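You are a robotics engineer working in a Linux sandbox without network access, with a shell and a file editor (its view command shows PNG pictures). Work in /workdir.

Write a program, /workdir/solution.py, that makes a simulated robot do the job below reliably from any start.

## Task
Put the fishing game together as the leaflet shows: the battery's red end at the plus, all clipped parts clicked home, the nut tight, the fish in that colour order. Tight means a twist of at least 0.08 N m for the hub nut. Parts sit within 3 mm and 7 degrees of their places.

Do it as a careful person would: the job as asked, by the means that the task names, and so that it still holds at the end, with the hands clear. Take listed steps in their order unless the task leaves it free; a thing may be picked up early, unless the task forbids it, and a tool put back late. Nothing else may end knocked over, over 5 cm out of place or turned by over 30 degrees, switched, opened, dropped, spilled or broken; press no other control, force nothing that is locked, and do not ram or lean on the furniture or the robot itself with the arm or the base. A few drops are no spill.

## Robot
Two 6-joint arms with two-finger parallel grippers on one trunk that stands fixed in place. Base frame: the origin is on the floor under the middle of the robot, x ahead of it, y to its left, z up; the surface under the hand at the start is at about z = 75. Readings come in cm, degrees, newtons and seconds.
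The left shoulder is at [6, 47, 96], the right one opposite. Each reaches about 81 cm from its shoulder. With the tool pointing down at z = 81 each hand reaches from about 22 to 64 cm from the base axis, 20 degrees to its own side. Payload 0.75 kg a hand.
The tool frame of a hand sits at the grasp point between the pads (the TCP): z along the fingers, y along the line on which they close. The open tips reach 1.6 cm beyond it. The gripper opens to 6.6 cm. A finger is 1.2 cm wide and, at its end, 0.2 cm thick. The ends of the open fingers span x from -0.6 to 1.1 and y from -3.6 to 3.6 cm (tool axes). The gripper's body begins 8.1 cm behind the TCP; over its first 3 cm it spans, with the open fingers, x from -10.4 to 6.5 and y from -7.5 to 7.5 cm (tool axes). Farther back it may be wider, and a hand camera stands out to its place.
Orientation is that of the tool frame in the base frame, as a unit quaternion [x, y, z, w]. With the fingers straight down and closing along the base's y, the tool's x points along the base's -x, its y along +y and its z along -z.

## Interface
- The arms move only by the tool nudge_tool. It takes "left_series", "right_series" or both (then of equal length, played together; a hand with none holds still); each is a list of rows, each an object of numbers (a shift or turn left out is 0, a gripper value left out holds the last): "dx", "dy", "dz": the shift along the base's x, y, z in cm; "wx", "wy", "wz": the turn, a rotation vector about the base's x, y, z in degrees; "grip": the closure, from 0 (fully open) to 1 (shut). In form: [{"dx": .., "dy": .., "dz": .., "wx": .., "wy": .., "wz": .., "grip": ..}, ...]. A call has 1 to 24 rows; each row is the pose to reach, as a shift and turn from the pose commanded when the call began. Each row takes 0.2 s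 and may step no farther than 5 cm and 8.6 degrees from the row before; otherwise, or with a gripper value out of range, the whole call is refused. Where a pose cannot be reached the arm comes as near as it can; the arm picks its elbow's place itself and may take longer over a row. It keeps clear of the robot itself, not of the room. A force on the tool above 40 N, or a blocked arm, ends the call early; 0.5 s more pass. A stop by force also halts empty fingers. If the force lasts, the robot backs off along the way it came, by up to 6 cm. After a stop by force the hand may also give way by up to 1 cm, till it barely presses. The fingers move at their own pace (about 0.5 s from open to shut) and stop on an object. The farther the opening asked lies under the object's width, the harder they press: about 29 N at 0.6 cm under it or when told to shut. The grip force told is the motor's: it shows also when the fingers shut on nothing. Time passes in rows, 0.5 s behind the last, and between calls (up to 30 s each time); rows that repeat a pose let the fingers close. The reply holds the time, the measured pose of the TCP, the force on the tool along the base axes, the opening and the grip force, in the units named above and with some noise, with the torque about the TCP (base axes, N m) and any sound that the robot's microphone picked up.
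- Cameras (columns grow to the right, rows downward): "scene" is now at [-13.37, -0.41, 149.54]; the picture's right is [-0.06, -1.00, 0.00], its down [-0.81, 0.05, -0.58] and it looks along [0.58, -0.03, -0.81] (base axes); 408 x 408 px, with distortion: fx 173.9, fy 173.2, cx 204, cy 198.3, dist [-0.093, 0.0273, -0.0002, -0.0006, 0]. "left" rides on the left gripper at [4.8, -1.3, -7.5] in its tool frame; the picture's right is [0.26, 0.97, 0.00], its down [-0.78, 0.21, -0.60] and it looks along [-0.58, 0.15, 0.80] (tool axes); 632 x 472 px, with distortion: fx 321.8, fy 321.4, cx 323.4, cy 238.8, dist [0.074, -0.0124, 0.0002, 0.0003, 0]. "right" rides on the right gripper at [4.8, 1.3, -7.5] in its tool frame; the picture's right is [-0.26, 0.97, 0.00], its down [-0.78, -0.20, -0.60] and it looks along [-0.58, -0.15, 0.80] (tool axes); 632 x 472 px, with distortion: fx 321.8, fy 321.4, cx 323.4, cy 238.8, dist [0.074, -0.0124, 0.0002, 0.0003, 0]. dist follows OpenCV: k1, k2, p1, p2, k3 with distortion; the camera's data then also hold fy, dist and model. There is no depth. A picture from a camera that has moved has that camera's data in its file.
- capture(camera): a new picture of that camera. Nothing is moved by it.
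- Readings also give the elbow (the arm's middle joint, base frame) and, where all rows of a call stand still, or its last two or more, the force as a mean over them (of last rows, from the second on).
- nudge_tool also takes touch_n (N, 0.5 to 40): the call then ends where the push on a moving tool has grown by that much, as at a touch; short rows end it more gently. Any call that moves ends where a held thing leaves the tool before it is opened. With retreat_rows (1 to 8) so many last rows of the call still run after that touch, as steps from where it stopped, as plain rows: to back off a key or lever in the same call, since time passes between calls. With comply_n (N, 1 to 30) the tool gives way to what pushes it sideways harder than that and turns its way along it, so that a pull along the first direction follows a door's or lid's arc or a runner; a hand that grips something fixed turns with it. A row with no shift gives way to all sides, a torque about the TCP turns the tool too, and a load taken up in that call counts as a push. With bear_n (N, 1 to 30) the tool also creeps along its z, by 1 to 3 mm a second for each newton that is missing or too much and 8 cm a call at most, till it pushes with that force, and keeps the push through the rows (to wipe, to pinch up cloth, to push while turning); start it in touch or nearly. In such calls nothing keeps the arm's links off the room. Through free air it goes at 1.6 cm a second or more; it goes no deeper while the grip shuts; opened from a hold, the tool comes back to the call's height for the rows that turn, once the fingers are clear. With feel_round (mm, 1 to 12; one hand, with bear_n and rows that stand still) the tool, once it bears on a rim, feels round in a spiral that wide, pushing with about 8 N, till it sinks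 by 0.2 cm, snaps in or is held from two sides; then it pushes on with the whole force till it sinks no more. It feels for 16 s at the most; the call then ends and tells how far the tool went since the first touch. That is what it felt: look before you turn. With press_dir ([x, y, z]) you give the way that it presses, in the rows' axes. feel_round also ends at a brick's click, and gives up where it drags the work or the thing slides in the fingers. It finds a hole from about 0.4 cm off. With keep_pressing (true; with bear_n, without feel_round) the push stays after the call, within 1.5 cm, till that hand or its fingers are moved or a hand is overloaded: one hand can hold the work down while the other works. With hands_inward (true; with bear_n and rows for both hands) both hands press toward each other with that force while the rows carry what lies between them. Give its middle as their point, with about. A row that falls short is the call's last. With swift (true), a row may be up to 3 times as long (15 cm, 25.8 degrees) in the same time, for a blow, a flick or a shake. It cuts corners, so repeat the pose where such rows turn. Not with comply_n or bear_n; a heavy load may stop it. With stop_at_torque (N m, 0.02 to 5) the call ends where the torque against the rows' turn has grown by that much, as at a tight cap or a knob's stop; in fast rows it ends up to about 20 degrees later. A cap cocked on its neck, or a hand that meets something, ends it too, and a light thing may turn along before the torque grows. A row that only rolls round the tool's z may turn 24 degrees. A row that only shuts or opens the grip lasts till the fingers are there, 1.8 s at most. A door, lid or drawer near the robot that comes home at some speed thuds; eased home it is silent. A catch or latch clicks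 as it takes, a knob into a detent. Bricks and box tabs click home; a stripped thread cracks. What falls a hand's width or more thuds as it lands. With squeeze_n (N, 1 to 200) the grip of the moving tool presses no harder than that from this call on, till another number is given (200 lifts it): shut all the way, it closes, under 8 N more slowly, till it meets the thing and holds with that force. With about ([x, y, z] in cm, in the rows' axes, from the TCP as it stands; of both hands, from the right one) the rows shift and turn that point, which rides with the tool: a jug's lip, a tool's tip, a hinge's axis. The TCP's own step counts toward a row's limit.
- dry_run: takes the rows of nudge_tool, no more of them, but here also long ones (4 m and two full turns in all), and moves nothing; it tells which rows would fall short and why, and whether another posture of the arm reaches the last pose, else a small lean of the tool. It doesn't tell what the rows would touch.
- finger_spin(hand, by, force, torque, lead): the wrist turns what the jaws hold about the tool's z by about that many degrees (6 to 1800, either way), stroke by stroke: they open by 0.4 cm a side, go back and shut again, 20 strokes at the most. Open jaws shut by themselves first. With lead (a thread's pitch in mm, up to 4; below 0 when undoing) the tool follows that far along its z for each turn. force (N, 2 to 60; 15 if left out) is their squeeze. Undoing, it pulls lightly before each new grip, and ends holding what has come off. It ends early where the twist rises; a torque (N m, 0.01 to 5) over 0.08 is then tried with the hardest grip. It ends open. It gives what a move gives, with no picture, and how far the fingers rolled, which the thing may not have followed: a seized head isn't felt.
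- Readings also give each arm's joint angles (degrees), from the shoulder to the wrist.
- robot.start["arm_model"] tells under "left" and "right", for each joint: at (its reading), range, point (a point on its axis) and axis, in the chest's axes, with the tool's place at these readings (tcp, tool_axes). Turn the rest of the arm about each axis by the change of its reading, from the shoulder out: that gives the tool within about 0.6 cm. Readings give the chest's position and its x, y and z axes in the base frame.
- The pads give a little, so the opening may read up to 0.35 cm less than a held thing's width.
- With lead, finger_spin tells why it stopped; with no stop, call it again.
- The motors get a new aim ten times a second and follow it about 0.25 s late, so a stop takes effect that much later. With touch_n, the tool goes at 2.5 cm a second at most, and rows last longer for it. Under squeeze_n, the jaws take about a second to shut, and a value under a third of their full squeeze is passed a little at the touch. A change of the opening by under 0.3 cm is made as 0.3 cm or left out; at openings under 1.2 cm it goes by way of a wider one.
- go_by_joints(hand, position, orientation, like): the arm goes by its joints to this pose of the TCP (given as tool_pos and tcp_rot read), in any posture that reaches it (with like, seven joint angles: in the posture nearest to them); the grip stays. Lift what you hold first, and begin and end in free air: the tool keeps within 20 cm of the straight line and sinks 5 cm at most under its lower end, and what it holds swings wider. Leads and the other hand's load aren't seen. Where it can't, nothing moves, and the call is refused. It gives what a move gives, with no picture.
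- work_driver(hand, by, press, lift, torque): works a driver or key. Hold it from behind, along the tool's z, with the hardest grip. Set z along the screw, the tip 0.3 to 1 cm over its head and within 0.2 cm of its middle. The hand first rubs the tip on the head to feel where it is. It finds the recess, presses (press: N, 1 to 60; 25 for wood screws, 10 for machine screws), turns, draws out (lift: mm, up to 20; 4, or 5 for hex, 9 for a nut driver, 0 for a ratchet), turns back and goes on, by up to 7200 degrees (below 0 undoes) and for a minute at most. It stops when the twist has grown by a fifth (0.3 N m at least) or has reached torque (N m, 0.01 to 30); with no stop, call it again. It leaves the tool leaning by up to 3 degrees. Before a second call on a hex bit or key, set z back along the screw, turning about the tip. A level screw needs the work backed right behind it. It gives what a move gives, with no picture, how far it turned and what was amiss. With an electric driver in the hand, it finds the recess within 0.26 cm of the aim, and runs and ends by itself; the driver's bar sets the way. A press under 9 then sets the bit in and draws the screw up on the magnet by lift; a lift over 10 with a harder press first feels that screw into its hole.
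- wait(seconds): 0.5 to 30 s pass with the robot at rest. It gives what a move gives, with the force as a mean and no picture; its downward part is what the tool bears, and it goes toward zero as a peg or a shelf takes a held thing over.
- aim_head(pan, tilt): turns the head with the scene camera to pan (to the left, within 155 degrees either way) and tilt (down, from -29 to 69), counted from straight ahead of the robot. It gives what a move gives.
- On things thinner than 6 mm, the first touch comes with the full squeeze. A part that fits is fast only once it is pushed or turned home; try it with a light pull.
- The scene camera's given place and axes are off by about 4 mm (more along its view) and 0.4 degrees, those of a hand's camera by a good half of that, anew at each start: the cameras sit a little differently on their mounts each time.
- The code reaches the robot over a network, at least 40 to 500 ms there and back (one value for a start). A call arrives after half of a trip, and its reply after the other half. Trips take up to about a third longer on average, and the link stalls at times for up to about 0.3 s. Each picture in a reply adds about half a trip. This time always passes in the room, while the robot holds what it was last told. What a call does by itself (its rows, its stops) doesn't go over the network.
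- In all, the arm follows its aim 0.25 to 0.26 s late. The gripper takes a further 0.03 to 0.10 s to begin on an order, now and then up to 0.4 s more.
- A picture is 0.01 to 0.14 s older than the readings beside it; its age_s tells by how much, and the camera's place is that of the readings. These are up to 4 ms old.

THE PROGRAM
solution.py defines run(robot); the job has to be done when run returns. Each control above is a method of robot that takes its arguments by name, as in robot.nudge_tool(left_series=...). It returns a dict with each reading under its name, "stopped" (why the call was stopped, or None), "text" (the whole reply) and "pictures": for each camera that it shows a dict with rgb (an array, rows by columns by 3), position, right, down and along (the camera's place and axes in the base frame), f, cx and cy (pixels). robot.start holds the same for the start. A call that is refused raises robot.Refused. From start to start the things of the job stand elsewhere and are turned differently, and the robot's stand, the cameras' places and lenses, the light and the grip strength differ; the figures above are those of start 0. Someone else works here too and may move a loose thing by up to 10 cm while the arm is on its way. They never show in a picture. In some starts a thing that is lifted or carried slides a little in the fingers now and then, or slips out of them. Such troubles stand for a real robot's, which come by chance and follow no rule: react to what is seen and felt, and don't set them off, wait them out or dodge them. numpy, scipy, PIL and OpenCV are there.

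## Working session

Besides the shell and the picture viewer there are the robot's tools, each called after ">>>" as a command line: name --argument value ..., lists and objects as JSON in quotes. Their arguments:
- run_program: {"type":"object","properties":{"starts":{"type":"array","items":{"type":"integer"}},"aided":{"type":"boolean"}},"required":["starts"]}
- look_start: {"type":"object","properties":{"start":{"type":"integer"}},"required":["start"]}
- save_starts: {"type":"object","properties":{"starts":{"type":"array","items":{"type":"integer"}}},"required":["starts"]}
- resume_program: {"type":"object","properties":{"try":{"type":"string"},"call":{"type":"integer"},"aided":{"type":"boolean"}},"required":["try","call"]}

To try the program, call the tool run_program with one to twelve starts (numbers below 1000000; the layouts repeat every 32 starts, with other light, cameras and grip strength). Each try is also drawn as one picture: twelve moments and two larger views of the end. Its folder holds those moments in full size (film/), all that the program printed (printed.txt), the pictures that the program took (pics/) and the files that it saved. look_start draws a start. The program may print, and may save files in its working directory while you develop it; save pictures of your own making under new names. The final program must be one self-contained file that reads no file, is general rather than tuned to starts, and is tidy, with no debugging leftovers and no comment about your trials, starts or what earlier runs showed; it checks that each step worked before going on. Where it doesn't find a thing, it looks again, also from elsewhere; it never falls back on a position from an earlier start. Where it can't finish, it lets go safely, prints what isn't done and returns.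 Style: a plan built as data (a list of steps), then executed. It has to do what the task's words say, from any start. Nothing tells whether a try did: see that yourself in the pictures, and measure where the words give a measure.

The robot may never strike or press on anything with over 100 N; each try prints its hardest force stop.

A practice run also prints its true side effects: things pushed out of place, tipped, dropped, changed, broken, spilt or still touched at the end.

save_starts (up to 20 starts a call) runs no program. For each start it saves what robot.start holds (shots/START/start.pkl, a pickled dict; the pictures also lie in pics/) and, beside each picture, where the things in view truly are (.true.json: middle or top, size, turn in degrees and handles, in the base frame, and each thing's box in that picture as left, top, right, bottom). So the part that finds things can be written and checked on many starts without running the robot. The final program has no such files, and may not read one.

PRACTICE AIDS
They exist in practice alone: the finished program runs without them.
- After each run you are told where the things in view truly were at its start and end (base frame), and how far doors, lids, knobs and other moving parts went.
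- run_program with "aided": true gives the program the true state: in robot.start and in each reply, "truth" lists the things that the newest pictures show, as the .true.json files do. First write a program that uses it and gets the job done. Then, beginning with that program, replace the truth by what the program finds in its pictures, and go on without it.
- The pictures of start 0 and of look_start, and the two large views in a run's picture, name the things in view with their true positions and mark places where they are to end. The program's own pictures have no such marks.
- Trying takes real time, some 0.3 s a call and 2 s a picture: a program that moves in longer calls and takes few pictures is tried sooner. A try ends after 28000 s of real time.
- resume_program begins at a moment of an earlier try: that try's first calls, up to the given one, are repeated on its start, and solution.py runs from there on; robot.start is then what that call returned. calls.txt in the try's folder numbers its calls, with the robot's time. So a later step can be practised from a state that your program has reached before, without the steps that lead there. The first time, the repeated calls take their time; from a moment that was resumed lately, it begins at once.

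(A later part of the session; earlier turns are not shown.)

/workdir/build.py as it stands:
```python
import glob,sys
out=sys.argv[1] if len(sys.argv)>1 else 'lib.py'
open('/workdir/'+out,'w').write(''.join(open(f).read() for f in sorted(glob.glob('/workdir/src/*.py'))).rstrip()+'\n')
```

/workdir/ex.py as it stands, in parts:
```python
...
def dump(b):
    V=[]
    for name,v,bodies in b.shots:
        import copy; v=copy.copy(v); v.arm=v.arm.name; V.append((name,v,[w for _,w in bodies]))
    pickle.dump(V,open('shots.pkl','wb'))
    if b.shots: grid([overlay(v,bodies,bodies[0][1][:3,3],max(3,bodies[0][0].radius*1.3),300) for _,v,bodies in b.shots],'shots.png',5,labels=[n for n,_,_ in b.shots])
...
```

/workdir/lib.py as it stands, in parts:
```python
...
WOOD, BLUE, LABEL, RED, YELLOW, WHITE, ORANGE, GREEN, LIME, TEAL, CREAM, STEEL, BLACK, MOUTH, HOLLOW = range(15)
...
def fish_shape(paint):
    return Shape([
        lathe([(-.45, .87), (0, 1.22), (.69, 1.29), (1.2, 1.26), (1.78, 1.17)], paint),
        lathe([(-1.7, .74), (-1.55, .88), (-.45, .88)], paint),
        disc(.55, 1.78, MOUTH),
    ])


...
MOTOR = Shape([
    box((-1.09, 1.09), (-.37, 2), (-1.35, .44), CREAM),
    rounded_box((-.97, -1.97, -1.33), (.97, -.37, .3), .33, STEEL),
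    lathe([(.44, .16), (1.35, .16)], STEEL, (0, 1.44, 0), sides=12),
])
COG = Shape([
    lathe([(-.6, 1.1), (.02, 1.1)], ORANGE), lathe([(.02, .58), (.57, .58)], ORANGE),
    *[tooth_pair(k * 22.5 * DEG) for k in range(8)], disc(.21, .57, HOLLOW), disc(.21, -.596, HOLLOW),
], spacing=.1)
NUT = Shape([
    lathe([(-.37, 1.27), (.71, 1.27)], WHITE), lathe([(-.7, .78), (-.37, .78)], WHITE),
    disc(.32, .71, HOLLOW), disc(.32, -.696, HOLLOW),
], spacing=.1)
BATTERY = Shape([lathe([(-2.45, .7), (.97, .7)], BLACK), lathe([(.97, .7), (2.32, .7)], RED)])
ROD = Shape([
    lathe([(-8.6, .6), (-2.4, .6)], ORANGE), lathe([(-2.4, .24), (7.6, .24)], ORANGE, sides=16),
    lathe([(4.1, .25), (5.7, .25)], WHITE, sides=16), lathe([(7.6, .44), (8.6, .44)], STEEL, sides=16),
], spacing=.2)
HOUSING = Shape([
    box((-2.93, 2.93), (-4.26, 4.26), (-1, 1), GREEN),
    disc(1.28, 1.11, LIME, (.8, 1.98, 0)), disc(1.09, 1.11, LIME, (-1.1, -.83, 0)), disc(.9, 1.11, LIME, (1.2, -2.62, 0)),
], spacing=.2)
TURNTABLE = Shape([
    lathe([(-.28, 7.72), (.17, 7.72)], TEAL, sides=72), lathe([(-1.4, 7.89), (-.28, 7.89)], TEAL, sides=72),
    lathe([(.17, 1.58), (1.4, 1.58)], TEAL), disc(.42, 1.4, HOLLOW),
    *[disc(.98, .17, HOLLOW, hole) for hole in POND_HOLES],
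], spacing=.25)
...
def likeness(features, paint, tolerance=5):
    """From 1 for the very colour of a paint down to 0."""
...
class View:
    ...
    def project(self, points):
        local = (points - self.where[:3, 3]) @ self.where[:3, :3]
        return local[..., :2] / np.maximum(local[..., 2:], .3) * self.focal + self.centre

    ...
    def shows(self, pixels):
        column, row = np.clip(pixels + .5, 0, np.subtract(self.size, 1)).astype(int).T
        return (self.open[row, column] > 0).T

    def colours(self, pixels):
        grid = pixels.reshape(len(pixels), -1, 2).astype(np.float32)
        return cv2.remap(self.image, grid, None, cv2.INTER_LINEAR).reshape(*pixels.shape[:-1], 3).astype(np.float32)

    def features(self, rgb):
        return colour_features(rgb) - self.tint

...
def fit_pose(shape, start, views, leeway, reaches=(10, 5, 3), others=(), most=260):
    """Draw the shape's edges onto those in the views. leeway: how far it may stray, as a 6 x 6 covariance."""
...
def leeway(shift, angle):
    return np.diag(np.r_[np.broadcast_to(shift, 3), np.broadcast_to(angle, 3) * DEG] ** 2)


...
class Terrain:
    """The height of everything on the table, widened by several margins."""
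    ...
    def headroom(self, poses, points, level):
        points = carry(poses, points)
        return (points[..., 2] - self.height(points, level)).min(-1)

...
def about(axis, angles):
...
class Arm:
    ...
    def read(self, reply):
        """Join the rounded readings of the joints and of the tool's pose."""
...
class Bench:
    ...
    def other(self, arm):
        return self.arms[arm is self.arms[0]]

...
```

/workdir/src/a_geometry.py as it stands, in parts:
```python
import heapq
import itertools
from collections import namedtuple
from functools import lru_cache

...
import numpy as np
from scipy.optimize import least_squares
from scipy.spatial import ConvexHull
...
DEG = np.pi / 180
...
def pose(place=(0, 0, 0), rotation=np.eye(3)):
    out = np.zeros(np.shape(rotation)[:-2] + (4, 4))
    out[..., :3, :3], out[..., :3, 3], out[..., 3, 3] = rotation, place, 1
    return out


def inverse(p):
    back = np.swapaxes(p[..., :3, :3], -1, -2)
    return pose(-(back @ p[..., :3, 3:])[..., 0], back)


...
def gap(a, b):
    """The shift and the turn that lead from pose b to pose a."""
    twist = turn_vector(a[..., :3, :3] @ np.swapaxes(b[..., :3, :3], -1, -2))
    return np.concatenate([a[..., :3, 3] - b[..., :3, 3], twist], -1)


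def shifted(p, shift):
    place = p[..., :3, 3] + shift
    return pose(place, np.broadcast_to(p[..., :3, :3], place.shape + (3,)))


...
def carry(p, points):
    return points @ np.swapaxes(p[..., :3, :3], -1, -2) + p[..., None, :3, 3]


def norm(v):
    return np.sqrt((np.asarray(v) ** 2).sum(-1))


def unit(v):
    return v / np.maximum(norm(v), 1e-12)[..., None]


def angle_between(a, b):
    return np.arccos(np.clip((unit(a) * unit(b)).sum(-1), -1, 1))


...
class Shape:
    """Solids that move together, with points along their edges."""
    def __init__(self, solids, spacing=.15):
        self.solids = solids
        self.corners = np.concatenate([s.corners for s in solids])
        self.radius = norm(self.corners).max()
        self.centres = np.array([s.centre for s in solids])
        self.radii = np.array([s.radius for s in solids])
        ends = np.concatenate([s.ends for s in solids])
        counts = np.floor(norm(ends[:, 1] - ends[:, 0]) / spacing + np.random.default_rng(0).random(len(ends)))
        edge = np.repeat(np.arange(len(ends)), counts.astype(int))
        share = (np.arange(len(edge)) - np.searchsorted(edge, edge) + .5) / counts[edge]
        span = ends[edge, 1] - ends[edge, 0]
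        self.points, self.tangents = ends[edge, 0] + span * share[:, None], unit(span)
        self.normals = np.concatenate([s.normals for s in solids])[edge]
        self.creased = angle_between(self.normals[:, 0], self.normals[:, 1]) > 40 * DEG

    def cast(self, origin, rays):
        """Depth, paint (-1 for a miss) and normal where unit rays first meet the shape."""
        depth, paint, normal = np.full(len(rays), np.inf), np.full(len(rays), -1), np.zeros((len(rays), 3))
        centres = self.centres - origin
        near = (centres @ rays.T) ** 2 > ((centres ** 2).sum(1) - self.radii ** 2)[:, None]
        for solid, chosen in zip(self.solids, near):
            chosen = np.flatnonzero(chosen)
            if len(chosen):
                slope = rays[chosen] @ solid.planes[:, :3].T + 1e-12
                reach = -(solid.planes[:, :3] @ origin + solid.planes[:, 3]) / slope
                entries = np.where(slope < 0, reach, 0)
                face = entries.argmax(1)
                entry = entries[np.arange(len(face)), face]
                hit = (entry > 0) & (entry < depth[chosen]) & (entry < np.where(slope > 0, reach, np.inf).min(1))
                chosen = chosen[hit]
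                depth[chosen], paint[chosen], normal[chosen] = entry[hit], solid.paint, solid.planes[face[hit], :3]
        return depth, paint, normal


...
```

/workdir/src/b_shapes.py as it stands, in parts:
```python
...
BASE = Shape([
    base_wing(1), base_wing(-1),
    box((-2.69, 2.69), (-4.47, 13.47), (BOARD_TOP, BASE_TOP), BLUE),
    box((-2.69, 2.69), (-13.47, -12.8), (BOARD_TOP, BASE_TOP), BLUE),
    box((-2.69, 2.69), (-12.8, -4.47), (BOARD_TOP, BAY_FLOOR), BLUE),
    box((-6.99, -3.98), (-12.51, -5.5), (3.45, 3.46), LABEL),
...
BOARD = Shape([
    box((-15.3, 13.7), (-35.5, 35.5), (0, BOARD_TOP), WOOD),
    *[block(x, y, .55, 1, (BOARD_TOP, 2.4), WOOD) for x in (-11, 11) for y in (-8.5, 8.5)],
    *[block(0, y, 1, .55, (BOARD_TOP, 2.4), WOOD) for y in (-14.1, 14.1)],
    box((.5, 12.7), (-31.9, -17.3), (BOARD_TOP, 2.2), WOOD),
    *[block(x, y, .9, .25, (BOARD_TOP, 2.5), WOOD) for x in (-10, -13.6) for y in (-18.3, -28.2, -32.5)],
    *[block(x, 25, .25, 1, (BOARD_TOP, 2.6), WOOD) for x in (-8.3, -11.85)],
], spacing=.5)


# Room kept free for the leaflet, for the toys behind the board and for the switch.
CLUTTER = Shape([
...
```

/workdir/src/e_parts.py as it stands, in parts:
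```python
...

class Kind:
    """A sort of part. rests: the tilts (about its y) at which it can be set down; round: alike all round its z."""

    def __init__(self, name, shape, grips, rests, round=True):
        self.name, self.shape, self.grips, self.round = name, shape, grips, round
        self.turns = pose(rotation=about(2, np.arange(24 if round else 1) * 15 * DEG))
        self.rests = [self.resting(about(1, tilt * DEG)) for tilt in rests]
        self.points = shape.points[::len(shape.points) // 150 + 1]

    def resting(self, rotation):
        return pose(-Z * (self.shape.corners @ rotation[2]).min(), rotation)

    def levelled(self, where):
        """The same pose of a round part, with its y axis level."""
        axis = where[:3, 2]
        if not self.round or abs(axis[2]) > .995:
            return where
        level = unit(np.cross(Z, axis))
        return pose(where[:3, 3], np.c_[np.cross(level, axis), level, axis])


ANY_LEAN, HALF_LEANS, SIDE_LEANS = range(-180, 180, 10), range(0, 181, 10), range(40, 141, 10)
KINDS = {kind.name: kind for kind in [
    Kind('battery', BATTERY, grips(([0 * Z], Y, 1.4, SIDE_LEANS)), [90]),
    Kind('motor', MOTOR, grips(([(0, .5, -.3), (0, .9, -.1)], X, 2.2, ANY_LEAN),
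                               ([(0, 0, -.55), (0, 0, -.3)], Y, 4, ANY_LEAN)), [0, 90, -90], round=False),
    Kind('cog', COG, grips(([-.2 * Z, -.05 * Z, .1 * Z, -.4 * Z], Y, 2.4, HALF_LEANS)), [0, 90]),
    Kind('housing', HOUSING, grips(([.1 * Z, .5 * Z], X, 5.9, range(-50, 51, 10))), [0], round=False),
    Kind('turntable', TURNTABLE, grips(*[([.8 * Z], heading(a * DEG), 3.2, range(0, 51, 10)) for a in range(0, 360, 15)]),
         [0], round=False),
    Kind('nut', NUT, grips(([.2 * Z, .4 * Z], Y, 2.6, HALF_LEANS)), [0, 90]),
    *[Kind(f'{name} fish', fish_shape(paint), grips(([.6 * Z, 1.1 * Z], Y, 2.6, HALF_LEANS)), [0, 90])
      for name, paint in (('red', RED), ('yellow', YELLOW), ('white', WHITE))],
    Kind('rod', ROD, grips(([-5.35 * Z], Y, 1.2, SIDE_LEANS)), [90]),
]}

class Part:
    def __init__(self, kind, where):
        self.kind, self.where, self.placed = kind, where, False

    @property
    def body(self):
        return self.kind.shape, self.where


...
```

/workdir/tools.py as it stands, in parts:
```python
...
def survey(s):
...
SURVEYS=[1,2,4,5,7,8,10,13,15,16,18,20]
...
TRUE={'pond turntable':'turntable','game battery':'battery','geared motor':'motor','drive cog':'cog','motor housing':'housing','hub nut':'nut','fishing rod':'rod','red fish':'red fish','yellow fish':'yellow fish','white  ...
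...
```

```bash
cd /workdir && cat > src/ef_finding.py <<'E'
# ---------------------------------------------------------------- finding the parts

Sighting = namedtuple('Sighting', 'kind where score')


def votes(views, low, high, cell, paints):
    """For each cell of a box and each paint: how well the views, the near and steep ones most, show that paint there."""
    cells = np.stack(np.meshgrid(*[np.arange(a, b, cell) for a, b in zip(low, high)], indexing='ij'), -1)
    flat = cells.reshape(-1, 3)
    total, weight = np.zeros((len(flat), len(paints)), np.float32), np.full((len(flat), 1), .25, np.float32)
    for view in views:
        pixels, sight = view.project(flat), view.where[:3, 3] - flat
        seen = np.flatnonzero(view.shows(pixels) & (norm(sight) < 45))
        column, row = (pixels[seen] + .5).astype(int).T
        share = (np.minimum(25 / norm(sight[seen]), 1.2) ** 2 * unit(sight[seen])[:, 2].clip(0))[:, None]
        total[seen] += share * likeness(view.features(view.image[row, column])[:, None], list(paints))
        weight[seen] += share
    return cells, (total / weight).reshape(*cells.shape[:3], -1)


def patches(cells, vote, radius, count):
    """The places where a vote stands out most in a ball of about this radius."""
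    size = radius / (cells[1, 0, 0, 0] - cells[0, 0, 0, 0])
    inner, outer = (gaussian_filter(vote, (k * size, k * size, .5 * min(size, 3)), mode='nearest') for k in (.5, 1.5))
    relief = inner - outer
    peaks = (relief == maximum_filter(relief, (2 * int(size) + 1, 2 * int(size) + 1, 99))) & (relief > .08)
    return cells[peaks][np.argsort(-relief[peaks])[:count]]


def best_views(views, point, count):
    """Near views that show the point, from directions that differ."""
    views = [view for view in views if view.shows(view.project(point + .8 * np.r_[np.eye(3), -np.eye(3)])).all()]
    sights = np.array([view.where[:3, 3] - point for view in views]).reshape(-1, 3)
    merits, chosen = unit(sights)[:, 2].clip(0, .75) / norm(sights) ** 2, []
    while len(chosen) < min(count, len(views)):
        chosen.append(merits.argmax())
        merits *= np.minimum(angle_between(sights, sights[chosen[-1]]) / (35 * DEG), 1) ** 2 - 1e-6
    return [views[k] for k in chosen]


def guesses(kind, spot, views):
    """Poses, unlike each other, in which the part fills the room that has its colours and no more."""
    low = np.maximum(spot - kind.span - 1, [-99, -99, -.5])
    cell = max(.2, kind.span / 50)
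    grid = votes(views, low, np.minimum(spot + kind.span + 1, [99, 99, spot[2] + 4]), cell, kind.paints)[1].max(-1)
    grid, rng = np.pad(grid, 1), np.random.default_rng(0)

    def merit(poses):
        index = ((carry(poses, kind.probes) - low) / cell + 1.5).astype(int).clip(0, np.subtract(grid.shape, 1))
        return grid[index[..., 0], index[..., 1], index[..., 2]] @ kind.probe_weights

    poses = pose(spot - kind.attitudes @ kind.mark, kind.attitudes)
    for shift, angle, count in ((.4, 12, 4 * kind.tries), (.25, 8, 2 * kind.tries), (.12, 4, kind.tries), (0, 0, kind.tries)):
        ranked, kept = poses[np.argsort(-merit(poses))], []
        while len(ranked) and len(kept) < count:
            kept.append(ranked[0])
            ranked = ranked[kind.unlikeness(ranked, ranked[0]) > 30 * DEG]
        twists = rng.normal(size=(60, 6)) * np.repeat([shift, angle * DEG * min(1, 2 / kind.span)], 3)
        twists[0] = 0
        turns = Rotation.from_rotvec(twists[:, 3:]).as_matrix()
        poses = (np.array(kept)[:, None] @ pose(twists[:, :3] + kind.mark - turns @ kind.mark, turns)).reshape(-1, 4, 4)
    return kept


def fill(shape, where, views, others=()):
    """How well the pixels on which the shape should show have its paints."""
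    total = count = 0
    for view in views:
        pixels = view.project(carry(where, shape.inner))
        pixels = pixels[view.shows(pixels)]
        rays, eye = view.rays(pixels), view.where[:3, 3]
        depth, paint, _ = cast([(shape, where)], eye, rays)
        shown = (paint >= 0) & (depth < cast(others, eye, rays)[0])
        if shown.any():
            total += likeness(view.features(view.colours(pixels[shown])), paint[shown]).sum()
            count += shown.sum()
    return total / (count + 5)


def sightings(kind, spots, views, others):
    """The part's best pose at each of these places."""
    for spot in spots:
        seeing = best_views(views, spot, 4)
        if len(seeing) < 2:
            continue
        starts = [where @ twin for where in guesses(kind, spot, best_views(views, spot, 6)) for twin in kind.twins]
        if fill(kind.shape, starts[0], seeing) < .25:
            continue
        spread = leeway(.3, 12 * min(1, 3 / kind.span))
        fits = [fit_pose(kind.shape, where, seeing, spread, (7, 4, 3), most=90) for where in starts]
        fit = fit_pose(kind.shape, max(fits, key=lambda f: f.score).where, seeing, spread, (5, 3, 3), others)
        share = fill(kind.shape, fit.where, seeing, others)
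        if DEBUG: DEBUG(kind, spot, fit, share, [round(f.score, 2) for f in fits])
        if fit.score > .2 and share > .4:
            yield Sighting(kind, fit.where, fit.score * share)


def overlap(a, b):
    """Whether two (shape, pose) pairs take up the same room."""
    def within(one, other):
        return other[0].contains(carry(inverse(other[1]) @ one[1], one[0].inner)).mean()
    return max(within(a, b), within(b, a)) > .25


def find_parts(wanted, views, low, high, fixed, known):
    """Look for these kinds of parts, one for each mention, in a box of the work frame. known: what else is there."""
    kinds = list(dict.fromkeys(wanted))
    paints = list({kind.paints[0] for kind in kinds})
    cells, vote = votes(views, low, high, .5, paints)
    seen = []
    for kind in kinds:
        spots = patches(cells, vote[..., paints.index(kind.paints[0])], kind.patch, 12)
        spots = [spot for spot in spots if not any(shape.contains(carry(inverse(where), spot[None])) for shape, where in known)]
        seen += sightings(kind, spots[:kind.rivals], views, fixed + known)
    found, wanted = [], list(wanted)
    for kind, where, _ in sorted(seen, key=lambda sighting: -sighting.score):
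        if kind in wanted and not any(overlap((kind.shape, where), body) for body in known + [p.body for p in found]):
            wanted.remove(kind)
            found.append(Part(kind, where))
    return found


E
python3 - <<'E'
import re
p='/workdir/src/a_geometry.py'; s=open(p).read()
s=s.replace("import heapq\n","").replace("from functools import lru_cache","from functools import cached_property, lru_cache").replace("from scipy.optimize","from scipy.ndimage import gaussian_filter, maximum_filter\nfrom scipy.optimize")
s=s.replace('''    def cast(self, origin, rays):
        """Depth''','''    def contains(self, points, margin=0):
        return np.any([(points @ s.planes[:, :3].T + s.planes[:, 3] < margin).all(-1) for s in self.solids], 0)

    def scatter(self, deepest, farthest):
        """Points spread evenly between two distances from the surface."""
        low, high = self.corners.min(0) - farthest, self.corners.max(0) + farthest
        points = np.random.default_rng(0).uniform(low, high, (2000, 3))
        return points[self.contains(points, farthest) & ~self.contains(points, deepest)][:150]

    @cached_property
    def inner(self):
        return self.scatter(-9, 0)

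    def cast(self, origin, rays):
        """Depth''')
open(p,'w').write(s)
p='/workdir/src/e_parts.py'; s=open(p).read()
a=s.index("class Kind:"); b=s.index("class Part:")
s=s[:a]+'''class Kind:
    """A sort of part.

    paints: its colours, first that of the patch by which it is spotted; mark, patch: that patch's middle and radius.
    rests: the tilts (about its y) at which it can be set down. round: alike all round its z.
    """

    def __init__(self, name, shape, paints, mark, patch, grips, rests, round=True):
        self.name, self.shape, self.grips, self.round = name, shape, grips, round
        self.paints, self.mark, self.patch = paints, mark * Z, patch
        self.span = norm(shape.corners - self.mark).max()
        self.turns = pose(rotation=about(2, np.arange(24 if round else 1) * 15 * DEG))
        self.rests = [self.resting(about(1, tilt * DEG)) for tilt in rests]
        self.points = shape.points[::len(shape.points) // 150 + 1]
        shell = shape.scatter(.1, .6)
        self.probes = np.r_[shape.inner, shell]
        self.probe_weights = np.r_[np.full(len(shape.inner), 1 / len(shape.inner)), np.full(len(shell), -1 / len(shell))]
        self.attitudes = Rotation.random(300 if round else 1500, 0).as_matrix()
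        self.tries, self.twins, self.rivals = 3, [np.eye(4)], 8
        if name == 'motor':
            self.tries = 8
        if name == 'rod':
            self.attitudes, self.tries = np.array([about(2, a * DEG) @ about(1, t * DEG) for a in range(0, 360, 3) for t in (80, 90, 100)]), 1
        if name == 'housing':
            self.attitudes, self.tries, self.twins = self.attitudes[self.attitudes[:, 2, 2] > .7], 1, pose(rotation=about(2, np.array([0, np.pi])))
        if name == 'turntable':
            self.attitudes, self.tries, self.twins = np.eye(3)[None], 1, pose(rotation=about(2, np.arange(5) * 8 * DEG))

    def unlikeness(self, poses, other):
        if self.round:
            return angle_between(poses[..., :3, 2], other[:3, 2])
        return norm(gap(poses, other)[..., 3:])

'''+s[s.index("    def resting(self"):]
s=s.replace("Kind('battery', BATTERY, ","Kind('battery', BATTERY, (RED, BLACK), 1.65, .8, ").replace("Kind('motor', MOTOR, ","Kind('motor', MOTOR, (STEEL, CREAM), -.45, 1.4, ").replace("Kind('cog', COG, ","Kind('cog', COG, (ORANGE,), -.15, 1, ").replace("Kind('housing', HOUSING, ","Kind('housing', HOUSING, (GREEN, LIME), 0, 3, ").replace("Kind('turntable', TURNTABLE, ","Kind('turntable', TURNTABLE, (TEAL,), -.6, 7, ").replace("Kind('nut', NUT, ","Kind('nut', NUT, (WHITE,), .1, 1.2, ").replace("fish_shape(paint), grips","fish_shape(paint), (paint,), .3, 1.3, grips").replace("Kind('rod', ROD, ","Kind('rod', ROD, (ORANGE,), -5.5, 1.2, ")
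open(p,'w').write(s)
E
python3 build.py; cat > t24.py <<'E'
from tools import *
WANT=[KINDS[n] for n in ['battery','motor','cog','housing','turntable','nut','rod','rod']+['red fish','yellow fish','white fish']*3]
verbose='-v' in sys.argv
for s in [int(a) for a in sys.argv[1:] if a[0]!='-'] or SURVEYS:
    b,T,_=survey(s); T=[t for t in T if t['name'] in TRUE]
    def near(p): 
        t=min(T,key=lambda t:norm(t['p']-p)); return f"{TRUE[t['name']]}@{norm(t['p']-p):.2f} t{t['tilt']}"
    lib.DEBUG=(lambda k,spot,f,share,sc: print(f'   {k.name:12s}',spot.round(1),f'{f.score:.2f} {share:.2f} -> {f.score*share:.2f}',sc,'tilt',round(angle_between(f.where[:3,2],Z)/DEG),near(f.where[:3,3]))) if verbose else None
    t0=time.process_time(); F=find_parts(WANT,b.views,(-20,-50,0),(30,50,5),b.fixed,[]); out=[]
    for p in F:
        C=[t for t in T if TRUE[t['name']]==p.kind.name]
        if not C: out.append(f'{p.kind.name}: no truth {p.where[:3,3].round(1)}'); continue
        t=min(C,key=lambda t:norm(t['p']-p.where[:3,3])); d=norm(t['p']-p.where[:3,3]); tilt=angle_between(p.where[:3,2],Z)/DEG; dt=abs(tilt-t['tilt']) if p.kind.name not in('rod','battery') else abs(tilt-90)
        if d>.22 or dt>5: out.append(f"{p.kind.name} d{d:.2f} tilt {tilt:.0f}/{t['tilt']} {p.where[:3,3].round(1)}")
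    miss=list(WANT)
    for p in F: miss.remove(p.kind)
    print(s,f'{time.process_time()-t0:.1f}s','missing',[k.name for k in miss],out)
    pickle.dump([(p.kind.name,p.where) for p in F],open(f'v/F{s}.pkl','wb'))
E
python3 t24.py 10 -v
```

```text
   battery      [-8.5 25.   2.5] 0.64 0.83 -> 0.53 [0.58, 0.22, 0.56] tilt 89 battery@0.02 t0
   battery      [  1.5 -30.    4.5] 0.13 0.61 -> 0.08 [0.16, 0.08, 0.15] tilt 9 red fish@0.57 t0
   battery      [  7.5 -25.    4.5] 0.18 0.63 -> 0.12 [0.14, 0.08, 0.08] tilt 11 red fish@0.99 t0
   motor        [  7.5 -39.    1. ] 0.61 0.88 -> 0.54 [0.55, 0.28, 0.58, 0.56, 0.51, 0.28, 0.26, 0.39] tilt 1 motor@0.06 t0
   motor        [ 12.5 -43.5   0.5] 0.23 0.73 -> 0.17 [0.11, 0.17, 0.2, 0.17, 0.14, 0.18, 0.16, 0.18] tilt 162 motor@6.18 t0
   motor        [ 11. -25.   4.] 0.29 0.78 -> 0.23 [0.21, 0.27, 0.2, 0.16, 0.21, 0.17, 0.19, 0.16] tilt 175 white fish@0.80 t0
   motor        [  6.5 -19.    3.5] 0.24 0.79 -> 0.19 [0.16, 0.22, 0.2, 0.23, 0.15, 0.19, 0.21, 0.16] tilt 95 white fish@0.58 t0
   motor        [ 10.5 -43.    4.5] 0.11 0.34 -> 0.04 [0.06, 0.06, 0.04, 0.08, 0.1, 0.05, 0.09, 0.09] tilt 63 motor@6.91 t0
   motor        [-12.5 -44.    4.5] 0.10 0.92 -> 0.10 [0.06, 0.06, 0.07, 0.07, 0.08, 0.06, 0.05, 0.11] tilt 35 housing@16.87 t0
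   motor        [-8.  17.5  2.5] 0.25 0.84 -> 0.21 [0.16, 0.17, 0.18, 0.16, 0.17, 0.17, 0.22, 0.18] tilt 178 nut@1.00 t0
   motor        [  2.  -24.5   3.5] 0.32 0.79 -> 0.25 [0.23, 0.22, 0.22, 0.25, 0.19, 0.23, 0.25, 0.3] tilt 173 white fish@0.71 t0
   cog          [-14.5  32.5   1. ] 0.12 0.86 -> 0.10 [0.24, 0.2, 0.3] tilt 77 cog@1.71 t0
   cog          [-10. -33.   2.] 0.29 0.94 -> 0.28 [0.23, 0.25, 0.25] tilt 77 housing@6.90 t0
   cog          [-14.  -33.    1.5] 0.23 0.85 -> 0.19 [0.2, 0.23, 0.2] tilt 112 rod@8.63 t0
   cog          [-10.  -28.5   2.5] 0.27 0.96 -> 0.26 [0.25, 0.22, 0.24] tilt 89 rod@4.79 t0
   cog          [-13.5 -28.5   3. ] 0.24 0.87 -> 0.21 [0.25, 0.18, 0.19] tilt 131 rod@4.03 t0
   cog          [-13.5 -18.5   2.5] 0.26 0.63 -> 0.17 [0.19, 0.24, 0.22] tilt 104 rod@7.61 t0
   cog          [-13.5 -23.    2.5] 0.28 0.79 -> 0.22 [0.24, 0.22, 0.18] tilt 109 rod@3.56 t0
   cog          [-13.5 -25.    2.5] 0.34 0.78 -> 0.27 [0.33, 0.35, 0.21] tilt 93 rod@3.39 t0
   housing      [ -3.5 -30.5   4.5] 0.11 0.54 -> 0.06 [0.14, 0.13] tilt 26 housing@2.64 t0
   housing      [18.  38.5  4.5] 0.18 0.38 -> 0.07 [0.18, 0.17] tilt 42 turntable@19.57 t0
   housing      [18.  23.5  4.5] 0.12 0.31 -> 0.04 [0.13, 0.09] tilt 49 turntable@14.52 t0
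   housing      [22.  -7.   4.5] 0.11 0.26 -> 0.03 [0.1, 0.1] tilt 31 red fish@14.58 t0
   turntable    [ 4.  25.5  2. ] 0.71 0.97 -> 0.68 [0.48, 0.38, 0.24, 0.27, 0.26] tilt 0 turntable@0.05 t0
   nut          [-7.5 17.5  2.5] 0.79 0.94 -> 0.74 [0.54, 0.73, 0.35] tilt 0 nut@0.04 t0
   nut          [  8. -39.   1.] 0.21 0.89 -> 0.18 [0.22, 0.19, 0.19] tilt 134 motor@1.17 t0
   nut          [ 10.5 -24.5   4.5] 0.30 0.85 -> 0.26 [0.28, 0.26, 0.23] tilt 75 white fish@1.00 t0
   nut          [  6.5 -19.    3.5] 0.45 0.83 -> 0.37 [0.22, 0.22, 0.33] tilt 12 white fish@0.84 t0
   nut          [  2.  -24.5   3.5] 0.42 0.88 -> 0.37 [0.25, 0.25, 0.27] tilt 15 white fish@0.85 t0
   nut          [-11.  25.   3.] 0.30 0.72 -> 0.22 [0.3, 0.3, 0.3] tilt 116 battery@0.65 t0
   nut          [-14.5   3.    0.5] 0.34 0.91 -> 0.31 [0.22, 0.2, 0.22] tilt 99 nut@15.95 t0
   nut          [-14.  -3.   2.] 0.45 0.89 -> 0.40 [0.21, 0.35, 0.2] tilt 71 nut@21.72 t0
   rod          [-14.   32.5   1.5] 0.08 0.41 -> 0.03 [0.08] tilt 93 cog@5.69 t0
   rod          [-10.  -32.5   2. ] 0.52 0.91 -> 0.47 [0.39] tilt 89 rod@0.78 t0
   rod          [-14.5 -32.5   0. ] 0.07 0.33 -> 0.02 [0.13] tilt 88 rod@13.15 t0
   rod          [-10. -29.   2.] 0.45 0.95 -> 0.43 [0.26] tilt 105 rod@2.36 t0
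   rod          [-13.5 -29.    3. ] 0.35 0.89 -> 0.31 [0.27] tilt 88 rod@3.91 t0
   rod          [  1.  -27.5   3. ] 0.17 0.38 -> 0.06 [0.19] tilt 89 red fish@3.24 t0
   rod          [-13.5 -23.    2.5] 0.18 0.63 -> 0.11 [0.15] tilt 88 rod@7.37 t0
   rod          [-13.5 -18.5   2.5] 0.08 0.43 -> 0.04 [0.08] tilt 79 rod@11.14 t0
   red fish     [ 11.  -19.    4.5] 0.29 0.77 -> 0.22 [0.24, 0.24, 0.23] tilt 28 red fish@0.49 t0
   red fish     [  2.5 -30.    3.5] 0.67 0.92 -> 0.61 [0.29, 0.25, 0.59] tilt 2 red fish@0.10 t0
   red fish     [19.  -1.5  4.5] 0.18 0.51 -> 0.09 [0.16, 0.22, 0.19] tilt 135 red fish@19.04 t0
   red fish     [  7.  -24.5   4.5] 0.29 0.77 -> 0.23 [0.25, 0.22, 0.3] tilt 25 red fish@0.65 t0
   red fish     [-8.5 25.   2.5] 0.20 0.55 -> 0.11 [0.17, 0.15, 0.14] tilt 169 battery@1.68 t0
   red fish     [16.  -5.5  3. ] 0.22 0.46 -> 0.10 [0.2, 0.19, 0.14] tilt 143 red fish@14.55 t0
   yellow fish  [  7.  -30.5   2.5] 0.59 0.77 -> 0.45 [0.51, 0.17, 0.15] tilt 1 yellow fish@0.08 t0
   yellow fish  [  2.5 -19.    3. ] 0.16 0.64 -> 0.10 [0.16, 0.15, 0.15] tilt 122 yellow fish@0.46 t0
   yellow fish  [ -5.5 -11.5   3.5] 0.22 0.57 -> 0.12 [0.18, 0.13, 0.13] tilt 95 yellow fish@10.46 t0
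   yellow fish  [-5.5 -6.5  4. ] 0.12 0.57 -> 0.07 [0.15, 0.14, 0.09] tilt 122 yellow fish@14.33 t0
   yellow fish  [ 19.5 -32.    2.5] 0.31 0.92 -> 0.28 [0.32, 0.18, 0.2] tilt 169 yellow fish@0.89 t180
   yellow fish  [-15.  -39.5   4.5] 0.11 0.41 -> 0.05 [0.09, 0.1, 0.1] tilt 149 housing@15.20 t0
   yellow fish  [  8.  -36.5   0. ] 0.16 0.61 -> 0.10 [0.13, 0.12, 0.09] tilt 102 motor@2.57 t0
   yellow fish  [-17. -24.   0.] 0.18 0.56 -> 0.10 [0.15, 0.09, 0.11] tilt 95 rod@7.55 t0
   white fish   [  8. -39.   1.] 0.43 0.86 -> 0.37 [0.2, 0.33, 0.37] tilt 83 motor@0.36 t0
   white fish   [-7.5 17.5  2.5] 0.29 0.88 -> 0.25 [0.24, 0.26, 0.21] tilt 180 nut@0.86 t0
   white fish   [ 10.5 -24.5   4.5] 0.72 0.91 -> 0.66 [0.17, 0.46, 0.26] tilt 0 white fish@0.04 t0
   white fish   [  6.5 -19.    3.5] 0.77 0.92 -> 0.71 [0.25, 0.25, 0.42] tilt 1 white fish@0.03 t0
   white fish   [  2.  -24.5   3.5] 0.30 0.77 -> 0.23 [0.13, 0.28, 0.22] tilt 94 white fish@0.88 t0
   white fish   [-11.  25.   3.] 0.24 0.58 -> 0.14 [0.19, 0.3, 0.24] tilt 87 battery@0.85 t0
   white fish   [-14.5   3.    0.5] 0.25 0.83 -> 0.20 [0.18, 0.2, 0.17] tilt 132 nut@16.43 t0
   white fish   [-14.5  -3.    0. ] 0.67 0.87 -> 0.58 [0.11, 0.15, 0.11] tilt 86 nut@21.32 t0
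10 10.7s missing ['housing'] ['white fish d26.57 tilt 86/0 [-14.1  -2.6   0.2]', 'rod d0.78 tilt 89/0 [-10.  -25.8   2.5]', 'rod d3.91 tilt 88/0 [-13.5 -23.3   2.8]', 'yellow fish d0.89 tilt 169/180 [ 19.5 -32.2   2.6]', 'cog d56.74 tilt 93/0 [-13.2 -24.    2.2]', 'red fish d0.65 tilt 25/0 [  6.8 -24.7   3.7]', 'red fish d0.49 tilt 28/0 [ 11.3 -19.    3.5]', 'yellow fish d10.46 tilt 95/0 [ -5.1 -11.5   2.6]']
```

```bash
cd /workdir && python3 - <<'E'
p='/workdir/src/ef_finding.py'; s=open(p).read()
a=s.index("def patches("); b=s.index("def best_views")
s=s[:a]+'''def patches(cells, vote, radius):
    """The places where a vote stands out in a circle of about this radius, the clearest first."""
    size = radius / (cells[1, 0, 0, 0] - cells[0, 0, 0, 0])
    inner, outer = (gaussian_filter(vote, (k * size, k * size, 1.2), mode='nearest') for k in (.5, 1.5))
    relief = inner - outer
    peaks = (relief == maximum_filter(relief, (2 * int(size) + 1, 2 * int(size) + 1, 99))) & (relief > .07)
    return cells[peaks][np.argsort(-relief[peaks])]


'''+s[b:]
a=s.index("def guesses("); b=s.index("def fill(")
s=s[:a]+'''def guesses(kind, spot, views, floor, ground):
    """Poses in which the part fills the room that has its colours and no more: one or two for each way in which it
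    can lie, and some leaning. It lies no lower than the floor and no higher than the ground with all its fittings."""
    cell, level = max(.2, kind.span / 40), floor.height(spot)
    low, high = np.r_[spot[:2] - kind.span - 2, level - 2], np.r_[spot[:2] + kind.span + 2, level + 6]
    grid, rng = np.pad(votes(views, low, high, cell, kind.paints)[1].max(-1), 1), np.random.default_rng(0)

    def ranked(poses):
        rise = np.maximum(np.minimum(0, -ground.headroom(poses, kind.points, None)), -floor.headroom(poses, kind.points, None))
        poses = shifted(poses, rise[:, None] * Z)
        index = ((carry(poses, kind.probes) - low) / cell + 1.5).astype(int).clip(0, np.subtract(grid.shape, 1))
        merits = grid[index[..., 0], index[..., 1], index[..., 2]] @ kind.probe_weights
        return poses[np.argsort(-merits)], merits.max()

    def search(attitudes, count, axes):
        poses = pose(spot + rng.normal(size=(len(attitudes), 3)) * [.3, .3, 1] - attitudes @ kind.mark, attitudes)
        for scale, spare in ((1, 3), (.7, 2), (.5, 1), (.3, 1), (.15, 1), (0, 1)):
            (poses, merit), kept = ranked(poses), []
            while len(poses) and len(kept) < count * spare:
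                kept.append(poses[0])
                poses = poses[kind.unlikeness(poses, poses[0]) > 35 * DEG]
            kept, twists = np.array(kept)[:, None], rng.normal(size=(50, 6)) * scale * (np.arange(50) > 0)[:, None]
            rotations = Rotation.from_rotvec(twists[:, 3:] * axes * min(.3, .5 / kind.span)).as_matrix() @ kept[..., :3, :3]
            shifts = kept[..., :3, :3] @ (twists[:, :3, None] * (.4 + .12 * kind.shape.size[:, None] * (kind.span > 5)))
            poses = pose(kept[..., :3, 3] + (kept[..., :3, :3] - rotations) @ kind.mark + shifts[..., 0], rotations).reshape(-1, 4, 4)
        return [(merit, where) for where in kept[:, 0]]

    yaws = about(2, np.arange(0, 360, 3) * DEG)
    found = [guess for tilt in kind.lies for guess in search(yaws @ about(1, tilt * DEG), kind.tries, Z)]
    if kind.leans:
        attitudes = Rotation.random(400 * kind.tries, 0).as_matrix()
        found += search(attitudes[attitudes[:, 2, 2] > np.cos(kind.leans * DEG)], 2 * kind.tries, 1)
    best = max(merit for merit, _ in found)
    if DEBUG: print('       merits', kind.name, spot, np.round([m for m, _ in found], 2))
    return [where @ twin for merit, where in found if merit > max(.6 * best, .12) for twin in kind.twins]


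'''+s[b:]
a=s.index("def sightings("); b=s.index("def overlap(")
s=s[:a]+'''def sighting(kind, starts, views, others):
    """The best fit from these first guesses; its score also tells how well the colours agree."""
    spread = leeway([.4, .4, .15], np.array([6, 6, 12]) * min(1, 3 / kind.span))
    fits = [fit_pose(kind.shape, where, views, spread, (7, 4, 3), most=90) for where in starts]
    fit = fit_pose(kind.shape, max(fits, key=lambda f: f.score).where, views, spread, (5, 3, 3), others)
    share = fill(kind.shape, fit.where, views, others)
    if DEBUG: DEBUG(kind, starts[0][:3, 3], fit, share, [round(f.score, 2) for f in fits])
    return Sighting(kind, fit.where, fit.score * share)


'''+s[b:]
a=s.index("    seen = []\n"); b=s.index("    found, wanted = [], list")
s=s[:a]+'''    floor, ground, seen = Terrain([(FLOOR, np.eye(4))] + known), Terrain(fixed + known), []
    height = cells[..., 2] - floor.height(cells)
    vote *= ((height > 0) & (height < 3.5))[..., None]
    for kind in kinds:
        for spot in patches(cells, vote[..., paints.index(kind.paints[0])], kind.patch)[:kind.rivals]:
            seeing = best_views(views, spot, 6)
            starts = guesses(kind, spot, seeing, floor, ground) if len(seeing) > 1 else []
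            if starts:
                seen.append(sighting(kind, starts, seeing[:4], fixed + known))
'''+s[b:]
s=s.replace("for kind, where, _ in sorted(seen, key=lambda sighting: -sighting.score):\n        if kind in wanted and not","for kind, where, score in sorted(seen, key=lambda one: -one.score):\n        if score > .15 and kind in wanted and not").replace("> .25\n\n\ndef find","> .12\n\n\ndef find")
open(p,'w').write(s)
p='/workdir/src/e_parts.py'; s=open(p).read()
a=s.index("        self.attitudes = Rot"); b=s.index("    def unlikeness")
s=s[:a]+'''        self.tries, self.twins, self.rivals, self.lies, self.leans = 1, [np.eye(4)], 8, (0, 90, 180), 180
        if name == 'motor':
            self.tries, self.lies = 2, (0, 90, -90)
        if name in ('rod', 'battery'):
            self.lies, self.leans = (90,), 0
        if name == 'housing':
            self.lies, self.leans, self.twins = (0,), 45, pose(rotation=about(2, np.array([0, np.pi])))
        if name == 'turntable':
            self.lies, self.leans, self.twins = (0,), 0, pose(rotation=about(2, np.arange(5) * 8 * DEG))

'''+s[b:]
open(p,'w').write(s)
p='/workdir/src/a_geometry.py'; s=open(p).read()
s=s.replace("        self.radius = norm(self.corners).max()\n","        self.radius, self.size = norm(self.corners).max(), np.ptp(self.corners, axis=0)\n")
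open(p,'w').write(s)
p='/workdir/src/b_shapes.py'; s=open(p).read()
s=s.replace("], spacing=.5)\n\n\n# Room","], spacing=.5)\nFLOOR = Shape(BOARD.solids[:1] + BASE.solids, spacing=5)\n\n# Room")
open(p,'w').write(s)
E
python3 build.py; python3 t24.py 10 -v | grep -v merits | cut -c1-150
```

```text
   battery      [-10.1  25.1   3. ] 0.63 0.82 -> 0.52 [0.58] tilt 89 battery@0.02 t0
   battery      [  3.1 -30.9   2.9] 0.09 0.27 -> 0.02 [0.11] tilt 88 red fish@1.13 t0
   battery      [  2.9 -30.9   2.8] 0.10 0.29 -> 0.03 [0.11] tilt 87 red fish@1.14 t0
   battery      [15.9 -5.7  2.1] 0.09 0.16 -> 0.01 [0.07] tilt 94 red fish@14.00 t0
   battery      [ 12.6 -19.8   2.9] 0.10 0.34 -> 0.04 [0.12] tilt 89 red fish@1.69 t0
   battery      [  7.7 -23.8   2.5] 0.12 0.25 -> 0.03 [0.11] tilt 82 red fish@1.30 t0
   battery      [  7.1 -25.6   2.9] 0.09 0.27 -> 0.02 [0.1] tilt 87 red fish@1.38 t0
   motor        [  7.7 -38.7   1.3] 0.61 0.88 -> 0.54 [0.59, 0.26, 0.24, 0.36, 0.27, 0.36, 0.4, 0.2, 0.24, 0.37] tilt 1 motor@0.06 t0
   motor        [ 11.6 -44.2   1.3] 0.20 0.72 -> 0.14 [0.12, 0.18, 0.13, 0.16, 0.12, 0.2, 0.17, 0.12, 0.13, 0.16] tilt 80 motor@6.13 t0
   motor        [ 11.  -25.2   3.6] 0.24 0.83 -> 0.20 [0.19, 0.16, 0.14, 0.17, 0.2, 0.18, 0.16, 0.21, 0.17, 0.17] tilt 143 white fish@0.24 t0
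   motor        [  6.5 -19.5   3.6] 0.22 0.76 -> 0.17 [0.22, 0.18, 0.22, 0.17, 0.21, 0.2, 0.21, 0.21, 0.2, 0.19] tilt 5 white fish@0.69 t0
   motor        [15.3 33.2  2.7] 0.20 0.73 -> 0.15 [0.16, 0.2, 0.19, 0.15, 0.17, 0.14, 0.18, 0.22] tilt 117 turntable@12.18 t0
   motor        [  2.4 -25.4   3.5] 0.26 0.79 -> 0.21 [0.23, 0.21, 0.2, 0.19, 0.21, 0.22, 0.22, 0.2, 0.25, 0.24] tilt 106 white fish@0.93 t0
   motor        [-8.1 18.1  2.7] 0.23 0.83 -> 0.19 [0.19, 0.21, 0.18, 0.13, 0.19, 0.14, 0.18, 0.15, 0.18, 0.19] tilt 5 nut@0.96 t0
   motor        [-14.   -2.4   2.7] 0.25 0.76 -> 0.19 [0.12, 0.14, 0.14, 0.15, 0.22, 0.13, 0.13, 0.15, 0.13, 0.15] tilt 89 nut@21.26 t0
   cog          [ -9.8 -32.6   3. ] 0.29 0.92 -> 0.27 [0.2, 0.27, 0.18, 0.28, 0.25] tilt 94 housing@7.01 t0
   cog          [-14.   32.6   2. ] 0.64 0.86 -> 0.55 [0.54, 0.22, 0.34, 0.55, 0.29] tilt 0 cog@0.06 t0
   cog          [-13.6 -32.5   3. ] 0.26 0.92 -> 0.24 [0.23, 0.28, 0.2, 0.21, 0.25] tilt 77 rod@8.14 t0
   cog          [ -9.8 -28.1   2.6] 0.30 0.91 -> 0.28 [0.19, 0.27, 0.2, 0.21, 0.25] tilt 96 rod@3.44 t0
   cog          [-13.6 -28.3   2.5] 0.24 0.87 -> 0.21 [0.21, 0.22, 0.19, 0.27, 0.22] tilt 36 rod@5.11 t0
   cog          [-13.5 -23.2   2. ] 0.37 0.76 -> 0.29 [0.16, 0.21, 0.3, 0.29] tilt 68 rod@4.33 t0
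   cog          [-13.6 -25.6   2. ] 0.39 0.77 -> 0.30 [0.19, 0.24, 0.18, 0.3, 0.27] tilt 69 rod@3.95 t0
   cog          [-13.5 -18.7   2.3] 0.27 0.66 -> 0.18 [0.17, 0.17, 0.2, 0.23, 0.22] tilt 102 rod@7.65 t0
   housing      [ -3.8 -29.5   2.4] 0.60 0.85 -> 0.51 [0.34, 0.63, 0.19, 0.23, 0.05, 0.06] tilt 0 housing@0.07 t0
   housing      [19.1 37.5  3.4] 0.19 0.34 -> 0.07 [0.2, 0.17, 0.14, 0.12] tilt 43 turntable@19.10 t0
   housing      [18.7 22.3  3.7] 0.06 0.20 -> 0.01 [0.05, 0.06, 0.05, 0.04] tilt 42 turntable@14.80 t0
   turntable    [ 3.9 25.2  2.8] 0.73 0.97 -> 0.70 [0.4, 0.45, 0.41, 0.75, 0.75] tilt 0 turntable@0.05 t0
   nut          [-7.6 17.5  2.1] 0.79 0.94 -> 0.74 [0.73, 0.28, 0.56, 0.29, 0.35] tilt 0 nut@0.04 t0
   nut          [  8.5 -38.9   0.7] 0.29 0.83 -> 0.24 [0.28, 0.23, 0.26, 0.23, 0.24] tilt 4 motor@0.92 t0
   nut          [ 11.  -24.5   2.9] 0.36 0.82 -> 0.29 [0.31, 0.24, 0.25, 0.23, 0.24] tilt 6 white fish@0.27 t0
   nut          [  6.6 -18.9   2.9] 0.43 0.83 -> 0.35 [0.28, 0.23, 0.28, 0.27, 0.24] tilt 2 white fish@0.42 t0
   nut          [  2.  -24.6   2.8] 0.29 0.72 -> 0.21 [0.27, 0.27, 0.29, 0.23, 0.21] tilt 174 white fish@0.24 t0
   nut          [-10.4  24.9   3. ] 0.30 0.77 -> 0.23 [0.26, 0.33, 0.28, 0.3, 0.34] tilt 97 battery@0.81 t0
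   nut          [-13.8  -3.1   2.1] 0.31 0.84 -> 0.27 [0.13, 0.17, 0.14, 0.21, 0.27] tilt 107 nut@21.37 t0
   nut          [15.6 34.4  0.7] 0.22 0.75 -> 0.16 [0.19, 0.17, 0.17, 0.19] tilt 55 turntable@13.98 t0
   rod          [-13.8  37.3   2. ] 0.09 0.53 -> 0.05 [0.1] tilt 86 cog@4.79 t0
   rod          [-10.2 -25.    2.1] 0.70 0.97 -> 0.68 [0.49] tilt 90 rod@0.03 t0
   rod          [-13.4 -23.    3. ] 0.40 0.90 -> 0.35 [0.26] tilt 90 rod@3.71 t0
   rod          [-10.3 -24.2   2.1] 0.68 0.97 -> 0.66 [0.37] tilt 90 rod@0.03 t0
   rod          [-13.4 -24.4   2.7] 0.63 0.96 -> 0.61 [0.49] tilt 90 rod@3.59 t0
   rod          [-14.4 -35.9   2.9] 0.18 0.80 -> 0.14 [0.18] tilt 91 rod@11.57 t0
   rod          [  0.9 -34.8   2.5] 0.19 0.38 -> 0.07 [0.15] tilt 90 red fish@4.87 t0
   rod          [-18.7 -22.8   2.8] 0.15 0.41 -> 0.06 [0.12] tilt 90 rod@9.16 t0
   red fish     [ 11.  -19.    3.5] 0.62 0.87 -> 0.54 [0.5, 0.23, 0.23, 0.26, 0.28] tilt 0 red fish@0.05 t0
   red fish     [  2.3 -30.    3.7] 0.66 0.92 -> 0.61 [0.56, 0.2, 0.31, 0.25, 0.22] tilt 2 red fish@0.10 t0
   red fish     [  6.8 -24.8   3.6] 0.62 0.85 -> 0.53 [0.56, 0.24, 0.23, 0.3, 0.24] tilt 1 red fish@0.07 t0
   red fish     [-8.4 24.9  3.2] 0.16 0.52 -> 0.08 [0.15, 0.12, 0.15, 0.13, 0.14] tilt 174 battery@1.75 t0
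   red fish     [16.7 -5.6  1.7] 0.15 0.35 -> 0.05 [0.12, 0.15, 0.16, 0.13] tilt 24 red fish@14.90 t0
   red fish     [22.9 41.3  1.3] 0.08 0.13 -> 0.01 [0.05, 0.1, 0.09] tilt 118 turntable@24.47 t0
   yellow fish  [  6.4 -30.3   3.4] 0.59 0.80 -> 0.47 [0.49, 0.18, 0.28, 0.16, 0.13] tilt 1 yellow fish@0.08 t0
   yellow fish  [  2.3 -19.2   3.5] 0.68 0.81 -> 0.55 [0.59, 0.18, 0.27, 0.56, 0.17] tilt 1 yellow fish@0.05 t0
   yellow fish  [ -5.6 -10.9   4.7] 0.11 0.51 -> 0.05 [0.08, 0.09, 0.11, 0.08] tilt 85 yellow fish@11.45 t0
   yellow fish  [-5.9 -6.4  5.2] 0.12 0.45 -> 0.05 [0.07, 0.1, 0.09, 0.11, 0.09] tilt 90 yellow fish@14.91 t0
   yellow fish  [ 19.  -31.7   1.7] 0.48 0.93 -> 0.45 [0.17, 0.21, 0.48, 0.18, 0.2] tilt 178 yellow fish@0.08 t180
   yellow fish  [  7.9 -36.6   1.7] 0.19 0.61 -> 0.12 [0.14, 0.07, 0.16, 0.11, 0.18] tilt 80 motor@2.54 t0
   yellow fish  [-16.3 -24.7   1.7] 0.14 0.44 -> 0.06 [0.12, 0.13, 0.12, 0.15, 0.11] tilt 143 rod@5.75 t0
   yellow fish  [-16.3  -6.    1.7] 0.12 0.44 -> 0.05 [0.09, 0.09, 0.09, 0.12, 0.1] tilt 74 rod@19.20 t0
   white fish   [-8.  17.2  3.1] 0.26 0.88 -> 0.23 [0.21, 0.22, 0.27, 0.19, 0.21] tilt 178 nut@0.96 t0
   white fish   [  7.9 -38.5   1.7] 0.47 0.85 -> 0.39 [0.18, 0.46, 0.18, 0.43, 0.22] tilt 88 motor@0.28 t0
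   white fish   [ 10.6 -24.7   3.8] 0.73 0.90 -> 0.65 [0.58, 0.18, 0.26, 0.16, 0.21] tilt 0 white fish@0.04 t0
   white fish   [  6.6 -19.    3.5] 0.78 0.92 -> 0.72 [0.63, 0.2, 0.27, 0.67, 0.2] tilt 0 white fish@0.02 t0
   white fish   [  2.1 -24.5   3.4] 0.71 0.87 -> 0.62 [0.63, 0.17, 0.27, 0.25, 0.22] tilt 0 white fish@0.05 t0
   white fish   [-10.3  25.    3.1] 0.19 0.62 -> 0.12 [0.19, 0.21, 0.2, 0.19, 0.18] tilt 86 battery@1.23 t0
   white fish   [-13.6  -3.    3.1] 0.16 0.68 -> 0.11 [0.09, 0.12, 0.11, 0.17, 0.14] tilt 69 nut@20.86 t0
   white fish   [-17.9  -7.    1.7] 0.14 0.71 -> 0.10 [0.1, 0.13, 0.06, 0.1, 0.13] tilt 103 rod@20.07 t0
10 13.4s missing [] ['rod d3.59 tilt 90/0 [-13.6 -25.    2.5]']
```

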